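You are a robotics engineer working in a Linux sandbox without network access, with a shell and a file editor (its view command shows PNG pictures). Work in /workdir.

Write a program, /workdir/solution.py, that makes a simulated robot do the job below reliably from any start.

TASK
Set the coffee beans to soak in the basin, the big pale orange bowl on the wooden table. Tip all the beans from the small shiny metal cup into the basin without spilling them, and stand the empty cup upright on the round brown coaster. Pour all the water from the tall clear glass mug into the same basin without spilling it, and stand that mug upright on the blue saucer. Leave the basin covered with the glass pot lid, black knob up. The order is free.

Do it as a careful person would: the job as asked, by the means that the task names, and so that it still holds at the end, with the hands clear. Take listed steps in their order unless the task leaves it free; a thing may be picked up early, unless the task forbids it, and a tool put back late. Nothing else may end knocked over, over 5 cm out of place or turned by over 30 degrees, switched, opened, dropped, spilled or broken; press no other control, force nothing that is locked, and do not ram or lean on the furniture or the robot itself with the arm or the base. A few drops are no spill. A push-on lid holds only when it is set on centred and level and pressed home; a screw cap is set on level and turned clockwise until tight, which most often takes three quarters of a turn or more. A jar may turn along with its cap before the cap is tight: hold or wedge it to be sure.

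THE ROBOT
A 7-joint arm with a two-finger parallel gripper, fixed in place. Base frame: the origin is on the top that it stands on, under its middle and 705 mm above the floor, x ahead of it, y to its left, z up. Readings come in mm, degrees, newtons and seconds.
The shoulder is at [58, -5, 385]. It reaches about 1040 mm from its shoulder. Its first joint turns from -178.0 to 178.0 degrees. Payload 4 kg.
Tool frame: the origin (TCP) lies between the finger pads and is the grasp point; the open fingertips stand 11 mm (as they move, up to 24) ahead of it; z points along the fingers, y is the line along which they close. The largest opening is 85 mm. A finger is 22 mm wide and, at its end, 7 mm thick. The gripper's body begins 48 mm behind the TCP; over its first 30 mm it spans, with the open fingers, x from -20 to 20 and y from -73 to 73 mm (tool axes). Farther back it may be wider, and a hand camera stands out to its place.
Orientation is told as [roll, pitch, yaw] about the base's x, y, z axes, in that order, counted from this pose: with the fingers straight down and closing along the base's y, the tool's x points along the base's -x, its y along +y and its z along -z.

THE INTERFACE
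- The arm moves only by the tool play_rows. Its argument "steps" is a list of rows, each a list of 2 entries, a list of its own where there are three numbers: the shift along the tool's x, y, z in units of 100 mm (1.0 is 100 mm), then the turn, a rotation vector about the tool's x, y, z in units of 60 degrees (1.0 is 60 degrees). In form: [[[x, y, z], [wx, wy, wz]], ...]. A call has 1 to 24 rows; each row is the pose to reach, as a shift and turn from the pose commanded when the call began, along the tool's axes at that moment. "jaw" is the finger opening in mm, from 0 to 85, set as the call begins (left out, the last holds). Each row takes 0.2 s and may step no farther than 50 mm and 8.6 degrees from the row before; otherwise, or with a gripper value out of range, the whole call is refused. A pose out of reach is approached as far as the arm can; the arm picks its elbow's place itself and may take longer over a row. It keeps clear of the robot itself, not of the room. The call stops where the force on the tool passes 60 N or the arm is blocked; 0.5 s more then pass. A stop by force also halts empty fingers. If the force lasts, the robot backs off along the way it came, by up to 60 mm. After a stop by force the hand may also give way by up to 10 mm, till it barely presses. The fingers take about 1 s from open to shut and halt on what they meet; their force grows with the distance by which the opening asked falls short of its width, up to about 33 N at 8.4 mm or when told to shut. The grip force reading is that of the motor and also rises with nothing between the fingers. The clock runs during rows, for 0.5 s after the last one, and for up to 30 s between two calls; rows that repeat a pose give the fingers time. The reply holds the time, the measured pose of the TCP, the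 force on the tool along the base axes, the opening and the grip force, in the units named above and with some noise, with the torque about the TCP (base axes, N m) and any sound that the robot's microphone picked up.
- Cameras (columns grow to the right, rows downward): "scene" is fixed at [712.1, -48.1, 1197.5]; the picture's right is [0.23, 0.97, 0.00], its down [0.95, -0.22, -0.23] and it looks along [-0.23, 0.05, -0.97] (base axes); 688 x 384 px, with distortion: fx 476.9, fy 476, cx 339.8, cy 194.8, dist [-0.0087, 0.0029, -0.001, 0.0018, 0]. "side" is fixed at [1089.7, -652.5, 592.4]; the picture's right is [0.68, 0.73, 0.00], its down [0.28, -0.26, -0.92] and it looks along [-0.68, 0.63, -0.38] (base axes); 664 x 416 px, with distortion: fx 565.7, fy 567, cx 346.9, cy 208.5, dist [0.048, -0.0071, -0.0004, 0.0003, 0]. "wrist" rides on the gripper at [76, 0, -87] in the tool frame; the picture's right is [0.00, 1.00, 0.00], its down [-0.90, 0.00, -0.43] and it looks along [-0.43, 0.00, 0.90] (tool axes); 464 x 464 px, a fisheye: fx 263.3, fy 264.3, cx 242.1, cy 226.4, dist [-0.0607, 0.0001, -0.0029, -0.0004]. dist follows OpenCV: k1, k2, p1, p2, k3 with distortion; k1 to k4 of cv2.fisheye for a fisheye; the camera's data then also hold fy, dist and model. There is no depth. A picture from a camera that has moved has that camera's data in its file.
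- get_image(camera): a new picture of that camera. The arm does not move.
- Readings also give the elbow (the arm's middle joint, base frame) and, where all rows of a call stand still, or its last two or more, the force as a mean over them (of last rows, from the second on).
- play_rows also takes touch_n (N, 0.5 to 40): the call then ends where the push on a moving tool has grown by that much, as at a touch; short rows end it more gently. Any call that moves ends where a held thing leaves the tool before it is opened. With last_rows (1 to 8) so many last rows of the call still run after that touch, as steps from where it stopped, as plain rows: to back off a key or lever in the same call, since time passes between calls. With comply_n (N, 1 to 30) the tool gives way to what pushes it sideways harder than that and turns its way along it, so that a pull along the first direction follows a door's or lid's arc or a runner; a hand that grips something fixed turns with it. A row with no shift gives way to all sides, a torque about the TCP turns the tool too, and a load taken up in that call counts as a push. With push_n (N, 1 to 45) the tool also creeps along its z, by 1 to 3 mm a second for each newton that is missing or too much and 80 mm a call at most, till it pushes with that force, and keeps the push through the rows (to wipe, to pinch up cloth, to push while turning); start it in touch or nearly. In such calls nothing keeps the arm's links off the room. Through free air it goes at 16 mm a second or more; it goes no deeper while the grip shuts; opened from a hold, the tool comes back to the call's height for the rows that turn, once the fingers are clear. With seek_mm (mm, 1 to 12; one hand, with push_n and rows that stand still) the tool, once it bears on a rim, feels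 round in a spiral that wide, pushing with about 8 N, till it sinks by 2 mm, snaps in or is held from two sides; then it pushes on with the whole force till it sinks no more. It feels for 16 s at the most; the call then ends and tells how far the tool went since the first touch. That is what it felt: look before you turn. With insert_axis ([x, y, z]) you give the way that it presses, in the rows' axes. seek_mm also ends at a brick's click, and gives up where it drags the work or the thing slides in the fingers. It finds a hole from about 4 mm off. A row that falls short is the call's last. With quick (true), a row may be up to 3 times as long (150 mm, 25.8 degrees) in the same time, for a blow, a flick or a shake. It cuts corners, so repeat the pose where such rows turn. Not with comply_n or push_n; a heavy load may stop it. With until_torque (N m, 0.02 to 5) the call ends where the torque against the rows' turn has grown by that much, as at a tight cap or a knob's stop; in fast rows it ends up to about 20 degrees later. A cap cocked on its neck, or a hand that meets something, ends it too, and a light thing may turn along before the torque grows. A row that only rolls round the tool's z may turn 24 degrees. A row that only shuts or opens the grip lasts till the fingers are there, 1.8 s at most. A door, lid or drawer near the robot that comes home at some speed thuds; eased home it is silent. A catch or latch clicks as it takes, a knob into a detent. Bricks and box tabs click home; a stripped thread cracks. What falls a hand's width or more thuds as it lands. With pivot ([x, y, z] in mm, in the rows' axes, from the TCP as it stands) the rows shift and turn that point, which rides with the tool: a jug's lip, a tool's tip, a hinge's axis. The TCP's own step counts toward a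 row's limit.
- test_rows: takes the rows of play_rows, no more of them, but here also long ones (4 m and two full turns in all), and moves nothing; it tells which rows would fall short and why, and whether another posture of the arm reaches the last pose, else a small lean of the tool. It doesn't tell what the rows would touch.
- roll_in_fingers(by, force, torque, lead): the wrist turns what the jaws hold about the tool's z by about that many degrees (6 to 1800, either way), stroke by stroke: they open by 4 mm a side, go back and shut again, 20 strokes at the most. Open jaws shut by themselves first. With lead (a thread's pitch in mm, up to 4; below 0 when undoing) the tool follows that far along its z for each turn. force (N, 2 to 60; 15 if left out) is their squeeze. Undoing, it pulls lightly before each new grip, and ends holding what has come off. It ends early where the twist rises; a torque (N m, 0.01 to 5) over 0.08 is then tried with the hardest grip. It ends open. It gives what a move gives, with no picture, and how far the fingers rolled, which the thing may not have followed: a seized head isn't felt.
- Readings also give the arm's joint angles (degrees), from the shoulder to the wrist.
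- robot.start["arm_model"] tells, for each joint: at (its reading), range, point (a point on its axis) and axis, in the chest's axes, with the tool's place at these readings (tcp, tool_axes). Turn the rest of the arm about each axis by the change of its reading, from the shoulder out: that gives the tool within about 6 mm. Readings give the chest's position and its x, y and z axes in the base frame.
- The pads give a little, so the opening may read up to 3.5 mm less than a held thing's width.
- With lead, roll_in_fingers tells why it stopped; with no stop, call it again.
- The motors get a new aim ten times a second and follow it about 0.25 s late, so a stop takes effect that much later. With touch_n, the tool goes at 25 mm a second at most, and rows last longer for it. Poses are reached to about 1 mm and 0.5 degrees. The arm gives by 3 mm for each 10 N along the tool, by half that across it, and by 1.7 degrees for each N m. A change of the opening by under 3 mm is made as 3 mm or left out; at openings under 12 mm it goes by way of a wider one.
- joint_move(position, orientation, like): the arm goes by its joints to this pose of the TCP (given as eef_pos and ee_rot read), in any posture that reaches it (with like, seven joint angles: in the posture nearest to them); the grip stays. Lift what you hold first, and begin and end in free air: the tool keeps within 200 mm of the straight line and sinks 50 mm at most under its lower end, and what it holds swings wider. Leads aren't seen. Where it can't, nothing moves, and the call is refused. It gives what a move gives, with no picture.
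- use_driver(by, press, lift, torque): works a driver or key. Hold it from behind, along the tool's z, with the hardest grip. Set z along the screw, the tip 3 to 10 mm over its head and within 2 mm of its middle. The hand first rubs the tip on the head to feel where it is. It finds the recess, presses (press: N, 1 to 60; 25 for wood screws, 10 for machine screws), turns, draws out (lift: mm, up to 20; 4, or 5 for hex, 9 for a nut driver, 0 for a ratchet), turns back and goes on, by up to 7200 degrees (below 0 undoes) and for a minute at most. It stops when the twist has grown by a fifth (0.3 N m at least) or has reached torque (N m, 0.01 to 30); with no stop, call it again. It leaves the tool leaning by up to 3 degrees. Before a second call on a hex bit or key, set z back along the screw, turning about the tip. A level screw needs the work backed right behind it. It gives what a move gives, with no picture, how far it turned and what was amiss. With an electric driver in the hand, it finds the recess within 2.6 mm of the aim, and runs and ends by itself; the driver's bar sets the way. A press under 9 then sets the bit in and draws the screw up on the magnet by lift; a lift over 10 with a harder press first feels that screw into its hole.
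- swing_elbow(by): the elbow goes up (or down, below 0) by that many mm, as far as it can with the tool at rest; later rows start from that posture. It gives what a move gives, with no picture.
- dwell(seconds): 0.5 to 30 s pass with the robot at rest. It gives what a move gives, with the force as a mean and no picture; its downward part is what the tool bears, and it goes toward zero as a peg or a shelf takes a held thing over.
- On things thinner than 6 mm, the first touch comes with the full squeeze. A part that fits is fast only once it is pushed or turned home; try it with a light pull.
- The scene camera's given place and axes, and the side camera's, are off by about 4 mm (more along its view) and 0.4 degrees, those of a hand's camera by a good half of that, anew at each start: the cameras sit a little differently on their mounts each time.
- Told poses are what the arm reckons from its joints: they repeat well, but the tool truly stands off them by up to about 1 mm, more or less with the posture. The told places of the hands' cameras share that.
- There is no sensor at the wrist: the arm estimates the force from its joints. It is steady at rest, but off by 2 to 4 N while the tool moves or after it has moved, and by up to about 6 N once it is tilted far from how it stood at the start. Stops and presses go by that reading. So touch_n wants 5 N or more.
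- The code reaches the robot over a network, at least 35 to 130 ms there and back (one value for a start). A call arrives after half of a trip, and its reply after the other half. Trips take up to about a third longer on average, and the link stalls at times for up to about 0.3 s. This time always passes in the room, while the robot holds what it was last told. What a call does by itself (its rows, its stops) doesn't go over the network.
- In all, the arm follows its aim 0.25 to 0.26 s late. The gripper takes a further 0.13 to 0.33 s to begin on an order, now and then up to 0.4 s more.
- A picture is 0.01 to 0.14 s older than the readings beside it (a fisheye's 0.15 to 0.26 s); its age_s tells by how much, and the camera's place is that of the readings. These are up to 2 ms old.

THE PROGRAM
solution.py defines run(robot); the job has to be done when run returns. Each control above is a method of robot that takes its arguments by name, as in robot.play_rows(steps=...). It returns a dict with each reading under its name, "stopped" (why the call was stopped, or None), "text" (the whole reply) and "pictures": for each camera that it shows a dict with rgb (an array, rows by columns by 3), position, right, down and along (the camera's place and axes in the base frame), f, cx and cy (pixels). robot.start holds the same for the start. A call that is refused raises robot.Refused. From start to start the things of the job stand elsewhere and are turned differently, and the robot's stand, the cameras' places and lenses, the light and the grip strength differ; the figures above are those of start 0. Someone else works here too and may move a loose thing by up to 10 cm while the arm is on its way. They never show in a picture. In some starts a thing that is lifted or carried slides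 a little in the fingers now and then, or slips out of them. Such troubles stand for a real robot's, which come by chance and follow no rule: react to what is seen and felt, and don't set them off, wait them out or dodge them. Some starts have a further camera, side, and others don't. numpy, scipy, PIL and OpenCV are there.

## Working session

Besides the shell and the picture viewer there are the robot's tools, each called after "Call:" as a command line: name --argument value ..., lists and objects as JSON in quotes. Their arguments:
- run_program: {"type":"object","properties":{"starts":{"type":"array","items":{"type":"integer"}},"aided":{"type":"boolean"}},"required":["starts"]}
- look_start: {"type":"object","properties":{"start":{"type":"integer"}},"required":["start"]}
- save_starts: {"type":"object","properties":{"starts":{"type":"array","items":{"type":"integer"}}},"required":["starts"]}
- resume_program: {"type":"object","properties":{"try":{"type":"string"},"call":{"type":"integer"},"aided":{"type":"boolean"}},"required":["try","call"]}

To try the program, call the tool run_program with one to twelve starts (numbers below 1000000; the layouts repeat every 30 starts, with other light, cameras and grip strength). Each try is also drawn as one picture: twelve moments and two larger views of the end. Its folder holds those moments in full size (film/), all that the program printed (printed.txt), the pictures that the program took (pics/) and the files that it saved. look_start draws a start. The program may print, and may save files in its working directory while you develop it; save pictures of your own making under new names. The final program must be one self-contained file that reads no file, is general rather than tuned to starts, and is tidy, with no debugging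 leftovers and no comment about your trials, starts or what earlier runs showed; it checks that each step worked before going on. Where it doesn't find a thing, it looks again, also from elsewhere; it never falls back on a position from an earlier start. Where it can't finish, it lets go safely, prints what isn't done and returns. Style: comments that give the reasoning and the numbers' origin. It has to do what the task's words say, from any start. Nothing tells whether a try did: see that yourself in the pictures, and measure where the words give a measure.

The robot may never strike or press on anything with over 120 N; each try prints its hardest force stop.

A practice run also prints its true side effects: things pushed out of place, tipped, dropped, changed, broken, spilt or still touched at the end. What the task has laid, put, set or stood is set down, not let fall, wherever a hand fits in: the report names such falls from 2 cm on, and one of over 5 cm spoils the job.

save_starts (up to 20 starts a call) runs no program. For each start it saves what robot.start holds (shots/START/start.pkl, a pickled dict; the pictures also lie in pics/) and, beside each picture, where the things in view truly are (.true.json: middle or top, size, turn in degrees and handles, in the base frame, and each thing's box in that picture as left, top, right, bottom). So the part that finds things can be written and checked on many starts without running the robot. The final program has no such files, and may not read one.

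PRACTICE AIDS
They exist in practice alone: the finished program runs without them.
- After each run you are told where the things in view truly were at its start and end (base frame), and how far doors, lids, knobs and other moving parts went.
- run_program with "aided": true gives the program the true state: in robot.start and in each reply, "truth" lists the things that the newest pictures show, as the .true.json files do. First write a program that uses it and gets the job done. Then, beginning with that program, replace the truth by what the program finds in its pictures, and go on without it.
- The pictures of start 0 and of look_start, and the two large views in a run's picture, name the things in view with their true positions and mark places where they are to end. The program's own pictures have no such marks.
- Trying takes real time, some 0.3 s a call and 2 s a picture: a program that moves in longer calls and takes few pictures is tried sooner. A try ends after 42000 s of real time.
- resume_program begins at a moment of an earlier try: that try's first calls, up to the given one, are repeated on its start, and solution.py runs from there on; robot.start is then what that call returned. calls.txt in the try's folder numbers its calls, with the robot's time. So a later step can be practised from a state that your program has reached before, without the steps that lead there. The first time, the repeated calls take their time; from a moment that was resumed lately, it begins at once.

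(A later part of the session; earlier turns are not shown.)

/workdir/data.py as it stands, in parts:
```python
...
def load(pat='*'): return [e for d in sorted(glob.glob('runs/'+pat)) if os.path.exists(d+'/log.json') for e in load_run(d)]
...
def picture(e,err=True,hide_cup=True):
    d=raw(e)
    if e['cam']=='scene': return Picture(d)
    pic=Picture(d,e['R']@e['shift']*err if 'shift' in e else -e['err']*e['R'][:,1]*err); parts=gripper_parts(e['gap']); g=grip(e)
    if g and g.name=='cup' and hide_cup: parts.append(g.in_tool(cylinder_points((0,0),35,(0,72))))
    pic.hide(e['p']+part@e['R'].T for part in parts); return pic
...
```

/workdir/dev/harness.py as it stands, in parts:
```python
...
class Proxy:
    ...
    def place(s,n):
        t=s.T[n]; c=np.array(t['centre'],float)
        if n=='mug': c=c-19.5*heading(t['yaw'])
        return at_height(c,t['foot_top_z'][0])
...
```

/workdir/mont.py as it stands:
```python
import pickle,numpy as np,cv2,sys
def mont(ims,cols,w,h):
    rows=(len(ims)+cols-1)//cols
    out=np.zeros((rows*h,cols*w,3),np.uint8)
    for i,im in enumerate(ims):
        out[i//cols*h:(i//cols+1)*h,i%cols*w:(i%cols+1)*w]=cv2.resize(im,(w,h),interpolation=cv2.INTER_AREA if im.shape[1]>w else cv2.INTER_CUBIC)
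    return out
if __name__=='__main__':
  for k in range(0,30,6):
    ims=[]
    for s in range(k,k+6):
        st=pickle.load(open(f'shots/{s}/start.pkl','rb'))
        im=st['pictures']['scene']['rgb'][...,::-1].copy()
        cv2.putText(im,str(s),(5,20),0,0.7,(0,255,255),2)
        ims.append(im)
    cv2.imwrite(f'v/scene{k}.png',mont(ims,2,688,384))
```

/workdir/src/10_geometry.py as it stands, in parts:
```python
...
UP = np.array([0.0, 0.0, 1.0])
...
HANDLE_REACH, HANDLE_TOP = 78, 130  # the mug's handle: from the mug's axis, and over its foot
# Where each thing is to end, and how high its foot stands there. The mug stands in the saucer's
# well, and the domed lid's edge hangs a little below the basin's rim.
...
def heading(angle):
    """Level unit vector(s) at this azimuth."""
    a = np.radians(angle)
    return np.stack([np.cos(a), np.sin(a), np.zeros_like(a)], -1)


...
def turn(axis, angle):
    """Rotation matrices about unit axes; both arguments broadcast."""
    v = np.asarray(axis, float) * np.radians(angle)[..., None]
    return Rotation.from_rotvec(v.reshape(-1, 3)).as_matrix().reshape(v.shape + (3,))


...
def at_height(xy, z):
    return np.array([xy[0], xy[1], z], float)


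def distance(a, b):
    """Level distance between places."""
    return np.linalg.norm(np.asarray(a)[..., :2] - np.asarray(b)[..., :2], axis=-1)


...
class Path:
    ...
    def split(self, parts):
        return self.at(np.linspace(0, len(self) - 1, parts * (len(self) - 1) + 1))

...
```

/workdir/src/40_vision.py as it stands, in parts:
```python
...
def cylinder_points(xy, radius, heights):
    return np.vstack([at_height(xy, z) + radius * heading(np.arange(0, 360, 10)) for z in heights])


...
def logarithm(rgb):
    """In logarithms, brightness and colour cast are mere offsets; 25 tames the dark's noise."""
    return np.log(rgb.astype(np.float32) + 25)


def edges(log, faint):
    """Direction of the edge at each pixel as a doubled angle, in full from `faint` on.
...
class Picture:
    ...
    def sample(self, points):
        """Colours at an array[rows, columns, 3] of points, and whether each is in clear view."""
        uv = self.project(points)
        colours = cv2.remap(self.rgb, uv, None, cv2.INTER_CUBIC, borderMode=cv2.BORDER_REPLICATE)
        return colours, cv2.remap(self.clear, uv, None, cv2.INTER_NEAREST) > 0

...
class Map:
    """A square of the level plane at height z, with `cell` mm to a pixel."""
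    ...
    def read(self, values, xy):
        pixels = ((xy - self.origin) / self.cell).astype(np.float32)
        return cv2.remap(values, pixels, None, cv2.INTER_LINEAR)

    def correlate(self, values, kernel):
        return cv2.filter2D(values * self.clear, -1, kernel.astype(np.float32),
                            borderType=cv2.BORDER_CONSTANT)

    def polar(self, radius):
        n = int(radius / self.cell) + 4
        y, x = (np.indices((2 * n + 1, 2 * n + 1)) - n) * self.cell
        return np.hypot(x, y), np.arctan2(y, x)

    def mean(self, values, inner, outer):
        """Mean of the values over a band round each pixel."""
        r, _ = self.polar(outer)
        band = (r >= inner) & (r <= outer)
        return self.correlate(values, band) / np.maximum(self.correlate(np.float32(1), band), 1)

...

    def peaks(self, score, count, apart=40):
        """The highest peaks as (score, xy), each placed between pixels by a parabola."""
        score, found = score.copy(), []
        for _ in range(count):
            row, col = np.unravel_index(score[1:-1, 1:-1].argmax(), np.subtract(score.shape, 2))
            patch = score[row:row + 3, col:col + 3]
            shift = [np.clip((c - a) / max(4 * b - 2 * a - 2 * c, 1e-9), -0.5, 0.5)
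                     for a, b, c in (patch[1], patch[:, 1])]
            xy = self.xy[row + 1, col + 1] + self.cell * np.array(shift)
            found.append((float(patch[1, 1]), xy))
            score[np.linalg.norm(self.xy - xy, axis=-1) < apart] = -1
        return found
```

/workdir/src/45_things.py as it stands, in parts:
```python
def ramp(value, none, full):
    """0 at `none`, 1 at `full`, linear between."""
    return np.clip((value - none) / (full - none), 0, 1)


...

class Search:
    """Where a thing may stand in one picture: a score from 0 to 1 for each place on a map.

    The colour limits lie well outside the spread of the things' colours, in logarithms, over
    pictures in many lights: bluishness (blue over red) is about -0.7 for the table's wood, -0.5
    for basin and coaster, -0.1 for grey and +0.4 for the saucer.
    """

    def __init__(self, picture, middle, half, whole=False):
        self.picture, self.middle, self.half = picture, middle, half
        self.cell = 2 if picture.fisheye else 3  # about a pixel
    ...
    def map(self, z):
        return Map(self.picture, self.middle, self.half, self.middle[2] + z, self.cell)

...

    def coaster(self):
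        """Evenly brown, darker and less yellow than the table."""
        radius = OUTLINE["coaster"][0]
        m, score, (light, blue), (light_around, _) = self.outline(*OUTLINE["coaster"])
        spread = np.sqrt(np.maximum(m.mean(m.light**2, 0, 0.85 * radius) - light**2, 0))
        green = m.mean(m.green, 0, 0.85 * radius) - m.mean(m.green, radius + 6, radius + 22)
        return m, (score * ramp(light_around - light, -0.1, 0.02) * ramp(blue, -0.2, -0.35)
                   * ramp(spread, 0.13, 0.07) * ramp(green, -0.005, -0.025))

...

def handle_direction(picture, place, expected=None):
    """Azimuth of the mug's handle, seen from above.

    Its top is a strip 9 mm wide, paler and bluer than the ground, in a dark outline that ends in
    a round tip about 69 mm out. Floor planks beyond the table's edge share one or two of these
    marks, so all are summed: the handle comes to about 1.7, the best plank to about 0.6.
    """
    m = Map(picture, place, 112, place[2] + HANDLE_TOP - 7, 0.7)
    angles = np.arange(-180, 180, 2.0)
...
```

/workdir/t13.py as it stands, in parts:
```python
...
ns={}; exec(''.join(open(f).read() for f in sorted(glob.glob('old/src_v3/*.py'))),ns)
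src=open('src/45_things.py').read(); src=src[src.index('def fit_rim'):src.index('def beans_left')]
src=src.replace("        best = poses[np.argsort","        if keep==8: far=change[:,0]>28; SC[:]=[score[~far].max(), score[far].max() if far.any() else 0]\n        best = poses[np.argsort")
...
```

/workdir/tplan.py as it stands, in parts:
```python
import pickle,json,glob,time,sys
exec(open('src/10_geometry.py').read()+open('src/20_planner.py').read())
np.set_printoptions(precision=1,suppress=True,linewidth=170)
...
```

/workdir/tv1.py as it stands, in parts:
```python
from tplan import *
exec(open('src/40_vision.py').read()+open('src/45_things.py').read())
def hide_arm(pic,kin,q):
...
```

View /workdir/v/t.png

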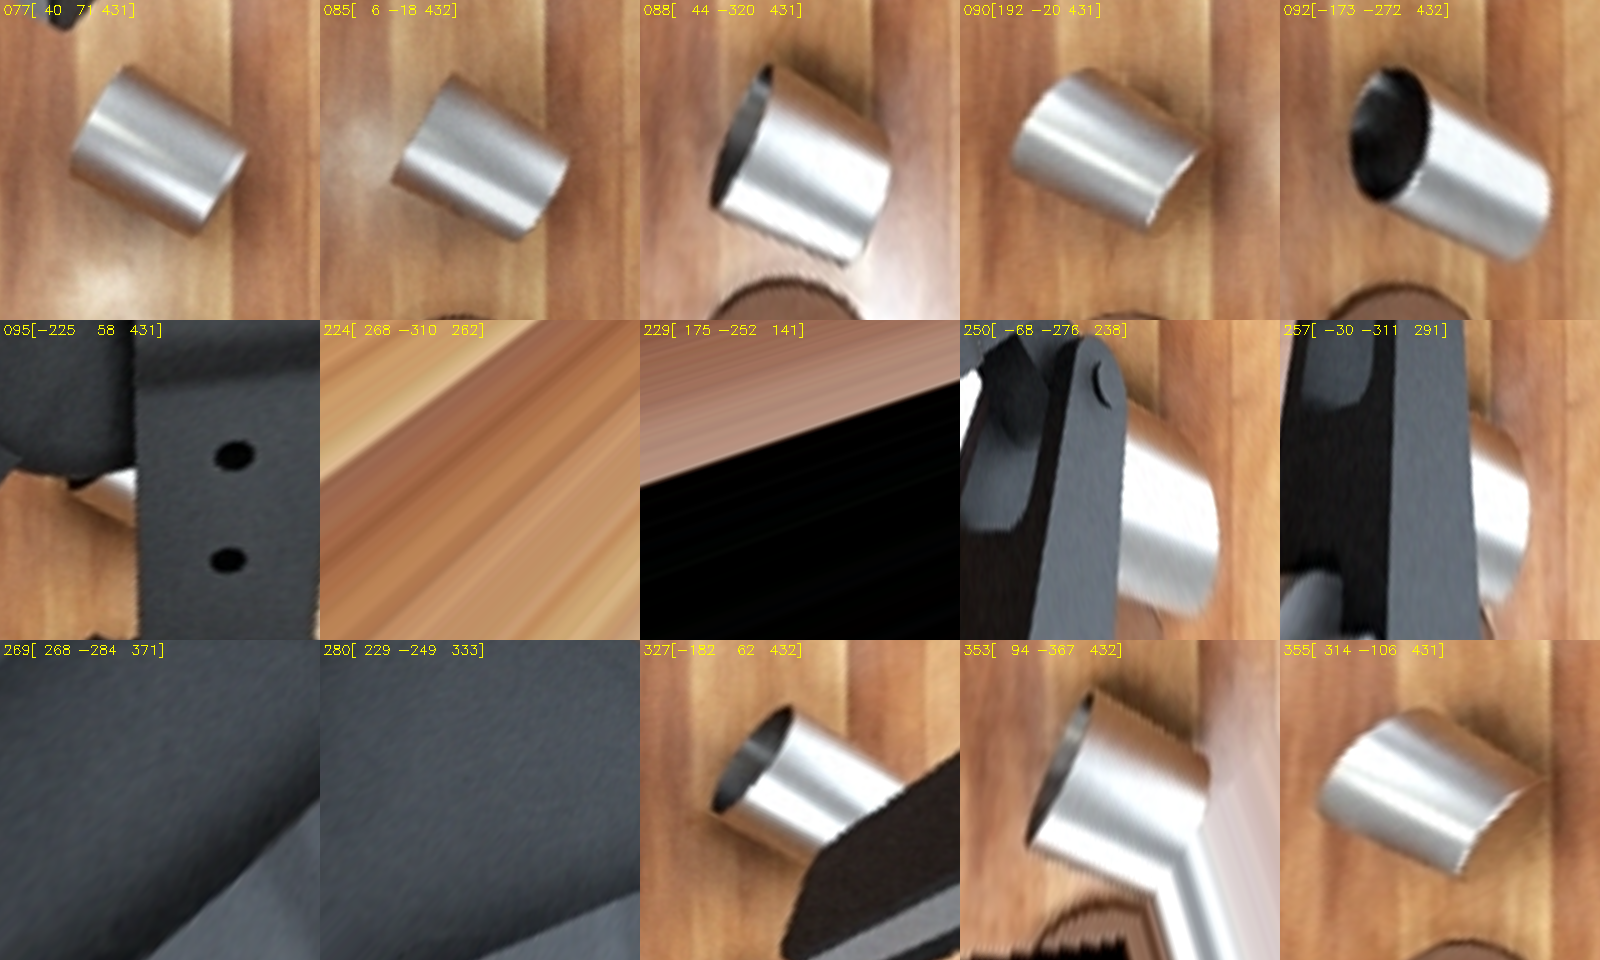

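```bash
cd /workdir; python3 - <<'E'
def sub(p,a,b):
    p='src/'+p; s=open(p).read(); assert s.count(a)==1,(p,a,s.count(a)); open(p,'w').write(s.replace(a,b))
sub('10_geometry.py','''# Where each thing is to end''','''FALLEN_AXIS = 30  # height of the cup's axis when it lies on its side
# Where each thing is to end''')
sub('40_vision.py','''    def peaks(self''','''    def oblong(self, length, width, angles):
        """For each angle, how well an oblong with stripes along it fits round each pixel."""
        r, direction = self.polar(np.hypot(length, width) / 2 + 4)
        c, s = edges(self.log, 0.015)
        scores = []
        for a in np.radians(angles):
            u, v = np.abs(r * np.cos(direction - a)), np.abs(r * np.sin(direction - a))
            across = c * np.float32(np.cos(2 * a)) + s * np.float32(np.sin(2 * a))
            ends = np.exp(-0.5 * ((u - length / 2) / 2) ** 2) * (v < width / 2 - 6)
            sides = np.exp(-0.5 * ((v - width / 2) / 2) ** 2) * (u < length / 2 - 4)
            inside = (u < length / 2 - 4) & (v < width / 2)
            fits = [self.correlate(sign * across, part / part.sum())
                    for sign, part in ((1, ends), (-1, sides), (-1, inside))]
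            scores.append(np.cbrt(np.maximum(fits, 0).prod(0)))
        return np.array(scores)

    def peaks(self''')
sub('45_things.py','''    def coaster(self):''','''    def fallen_cup(self):
        """On its side it is a grey oblong, with stripes of light along its axis."""
        m = self.map(FALLEN_AXIS)
        grey = m.mean(m.blue, 0, 22)
        return m, (m.oblong(*FALLEN_OUTLINE, range(0, 180, 10)).max(0) * ramp(grey, -0.4, -0.25)
                   * ramp(grey - m.mean(m.blue, 50, 66), 0.1, 0.25))

    def coaster(self):''')
sub('45_things.py','''

class Search:''','''FALLEN_OUTLINE = (73, 58)  # the lying cup from above: its length, enlarged by nearness, and width


class Search:''')
sub('45_things.py','''def handle_direction(''','''def fallen_cup_pose(picture, place):
    """The middle of the lying cup and the azimuth of its axis, either way, seen from above."""
    m, angles = Map(picture, place, 66, place[2] + FALLEN_AXIS, 1), np.arange(0, 180, 4.0)
    scores = m.oblong(*FALLEN_OUTLINE, angles) * (distance(m.xy, place) < 12)
    best = scores.max((1, 2)).argmax()
    return at_height(m.peaks(scores[best], 1)[0][1], place[2]), angles[best]


def greyness_of_end(picture, place, az):
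    """How much bluer than the table the lying cup's end toward az is, seen from a slant.

    The mouth is grey inside, about 0.5 bluer; the foot mirrors the table.
    """
    disc = np.array([cylinder_points((0, 0), radius, [35]) for radius in range(2, 18, 2)])
    end = place + FALLEN_AXIS * UP + disc @ (turn(UP, az) @ turn([0, 1, 0], 90)).T
    colours = [picture.sample(points)[0] for points in (end, end * [1, 1, 0] + 25 * heading(az))]
    end, table = (np.median(logarithm(rgb) @ [-1, 0, 1]) for rgb in colours)
    return end - table


def handle_direction(''')
E
cat > t18.py <<'E'
from data import *
c=np.array([200,639,0.]); seen=[]
for f in sorted(glob.glob('runs/016_start304/pics/*.png')):
    if int(f.split('/')[-1][:3])<75: continue
    j=json.load(open(f[:-4]+'.json')); j['rgb']=cv2.imread(f)[...,::-1]; p=Picture(j)
    if p.fisheye and distance(p.position,c)>420 or any(np.linalg.norm(p.position-s)<40 for s in seen) and p.fisheye or not p.fisheye and int(f.split('/')[-1][:3])>120: continue
    seen.append(p.position); t=time.time(); m,sc=Search(p,c,180 if p.fisheye else 1100).fallen_cup(); t=time.time()-t; pk=m.peaks(sc,2)
    pl,ax=fallen_cup_pose(p,at_height(pk[0][1],0))
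    print(f[-13:],(p.position-c).round(),[(round(a,2),(b-c[:2]).round().tolist()) for a,b in pk],pl-c,ax,'%.2f %.2f'%(greyness_of_end(p,c,210),greyness_of_end(p,c,30)),'%.1fs'%t)
E
OMP_NUM_THREADS=1 python3 t18.py
```

```text
075_scene.png [-216. -118. 1574.] [(0.61, [-1.0, 6.0]), (0.5, [-306.0, -892.0])] [-2.4  7.4  0. ] 32.0 0.49 -0.10 1.4s
077_wrist.png [ 40.  71. 431.] [(0.67, [-2.0, -4.0]), (0.3, [-49.0, -104.0])] [-3.2 -2.   0. ] 28.0 0.50 0.38 0.1s
082_scene.png [-216. -118. 1574.] [(0.77, [-2.0, 7.0]), (0.57, [-305.0, -892.0])] [-2.7  7.4  0. ] 32.0 0.47 0.54 1.1s
085_wrist.png [  6. -18. 432.] [(0.71, [2.0, 2.0]), (0.12, [179.0, 86.0])] [1.7 2.3 0. ] 32.0 0.18 0.65 0.1s
088_wrist.png [  44. -320.  431.] [(0.73, [6.0, 12.0]), (0.21, [-50.0, 172.0])] [ 5.6 12.9  0. ] 24.0 0.42 0.25 0.1s
090_wrist.png [192. -20. 431.] [(0.65, [-10.0, -4.0]), (0.22, [30.0, -128.0])] [-8.6 -6.4  0. ] 36.0 0.01 -0.15 0.1s
092_wrist.png [-173. -272.  432.] [(0.67, [21.0, 15.0]), (0.34, [-35.0, -14.0])] [21.1 14.1  0. ] 24.0 0.54 0.01 0.1s
095_wrist.png [-225.   58.  431.] [(0.27, [-66.0, 135.0]), (0.21, [-64.0, -30.0])] [-65.9 137.4   0. ] 164.0 -0.01 0.00 0.1s
112_scene.png [-216. -118. 1574.] [(0.77, [-2.0, 7.0]), (0.55, [-307.0, -893.0])] [-2.6  7.   0. ] 32.0 0.47 0.52 1.1s
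115_scene.png [-216. -118. 1574.] [(0.77, [-1.0, 6.0]), (0.56, [-307.0, -893.0])] [-2.3  7.   0. ] 32.0 0.47 0.51 1.1s
118_scene.png [-216. -118. 1574.] [(0.76, [-1.0, 6.0]), (0.55, [-306.0, -892.0])] [-2.5  7.1  0. ] 32.0 0.48 0.54 1.1s
224_wrist.png [ 268. -310.  262.] [(0.06, [21.0, -127.0]), (0.06, [133.0, 61.0])] [  30.9 -120.6    0. ] 96.0 -0.09 0.02 0.1s
229_wrist.png [ 175. -252.  141.] [(0.0, [-178.0, -178.0]), (0.0, [-137.0, -178.0])] [-243. -243.    0.] 0.0 0.20 0.00 0.1s
250_wrist.png [ -68. -276.  238.] [(0.32, [-60.0, -158.0]), (0.24, [-70.0, -99.0])] [ -62.7 -160.     0. ] 92.0 0.01 0.50 0.1s
257_wrist.png [ -30. -311.  291.] [(0.22, [22.0, 27.0]), (0.16, [-19.0, -111.0])] [19.  28.3  0. ] 116.0 -0.11 0.39 0.1s
269_wrist.png [ 268. -284.  371.] [(0.14, [74.0, -79.0]), (0.12, [179.0, -60.0])] [ 70.1 -68.6   0. ] 124.0 0.00 0.00 0.1s
280_wrist.png [ 229. -249.  333.] [(0.2, [15.0, -110.0]), (0.2, [84.0, -49.0])] [  16.7 -111.1    0. ] 56.0 -0.00 0.01 0.1s
327_wrist.png [-182.   62.  432.] [(0.55, [1.0, -10.0]), (0.3, [26.0, 62.0])] [ 2.4 -8.9  0. ] 36.0 0.52 0.01 0.1s
353_wrist.png [  94. -367.  432.] [(0.27, [1.0, -14.0]), (0.06, [81.0, -38.0])] [  1.4 -14.1   0. ] 32.0 0.41 0.08 0.1s
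355_wrist.png [ 314. -106.  431.] [(0.68, [-7.0, -7.0]), (0.29, [-132.0, -120.0])] [-9.7 -5.4  0. ] 36.0 -0.01 0.01 0.1s
357_wrist.png [ -97. -279.  432.] [(0.71, [15.0, 11.0]), (0.24, [-19.0, -17.0])] [14.6 11.   0. ] 24.0 0.46 0.01 0.1s
359_wrist.png [-75.  58. 432.] [(0.76, [7.0, -2.0]), (0.31, [97.0, -47.0])] [ 6.7 -2.   0. ] 32.0 0.41 0.69 0.1s
```

```bash
cd /workdir && ls && cmp solution.py old/solution_015.py && echo same && wc -l src/* && cat t16.py && cat build.sh
```

```text
__pycache__
build.sh
data.py
dev
kin0.py
m2.py
mock.py
mont.py
o1.txt
o2.txt
old
pics
runs
shots
show.py
solution.py
src
start0
t.py
t10.py
t11.py
t12.py
t13.py
t14.py
t15.py
t16.py
t17.py
t18.py
t2.py
t3.py
t4.py
t5.py
t6.py
t7.py
t8.py
t9.py
tplan.py
tplan2.py
tv0.py
tv1.py
tv2.py
tv3.py
v
vw.py
same
  196 src/10_geometry.py
  364 src/20_planner.py
  143 src/30_arm.py
  180 src/40_vision.py
  220 src/45_things.py
  180 src/50_survey.py
  340 src/60_job.py
 1623 total
import sys,glob,json,re
exec(open('solution.py').read())
from mont import mont
# end places as reported
batch=sys.argv[1]; ims=[]
for d in sorted(glob.glob(f'runs/{batch}_*'))[int(sys.argv[2]):int(sys.argv[3])]:
    fs=sorted(glob.glob(d+'/pics/*wrist.png')); L=[json.load(open(f[:-4]+'.json')) for f in fs]
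    z=np.array([l['position'][2] for l in L])
    cup=[i for i in range(len(L)) if abs(z[i]-256)<5 and L[i]['along'][2]<-.9]
    sel=[fs[cup[-1] if len(cup)==1 else cup[min(1,len(cup)-1)]] if cup else fs[0],fs[-2],fs[-1]]
    for f in sel:
        im=cv2.imread(f)[60:340,100:380]; im=cv2.resize(im,(300,300),interpolation=cv2.INTER_CUBIC); cv2.putText(im,d.split('start')[1]+' '+f.split('/')[-1][:3],(3,14),0,.5,(0,255,255),1); ims.append(im)
cv2.imwrite('v/t.png',mont(ims,6,300,300))
#!/bin/sh
cd /workdir; if [ "$1" = dev ]; then cat src/*.py dev/harness.py > solution.py; else cat src/*.py > solution.py; fi; python3 -m py_compile solution.py && wc -l solution.py
```

```bash
cd /workdir && python3 t16.py 016 0 6 && cp v/t.png v/t_a.png && python3 t16.py 016 6 12 && cp v/t.png v/t_b.png && ls v | head -50
```

```text
a.pkl
b.pkl
bowl.png
cal.pkl
cup.png
h.pkl
lid.png
mug.png
scene0.png
scene12.png
scene18.png
scene24.png
scene6.png
side.png
t.png
t2.png
t_a.png
t_b.png
```

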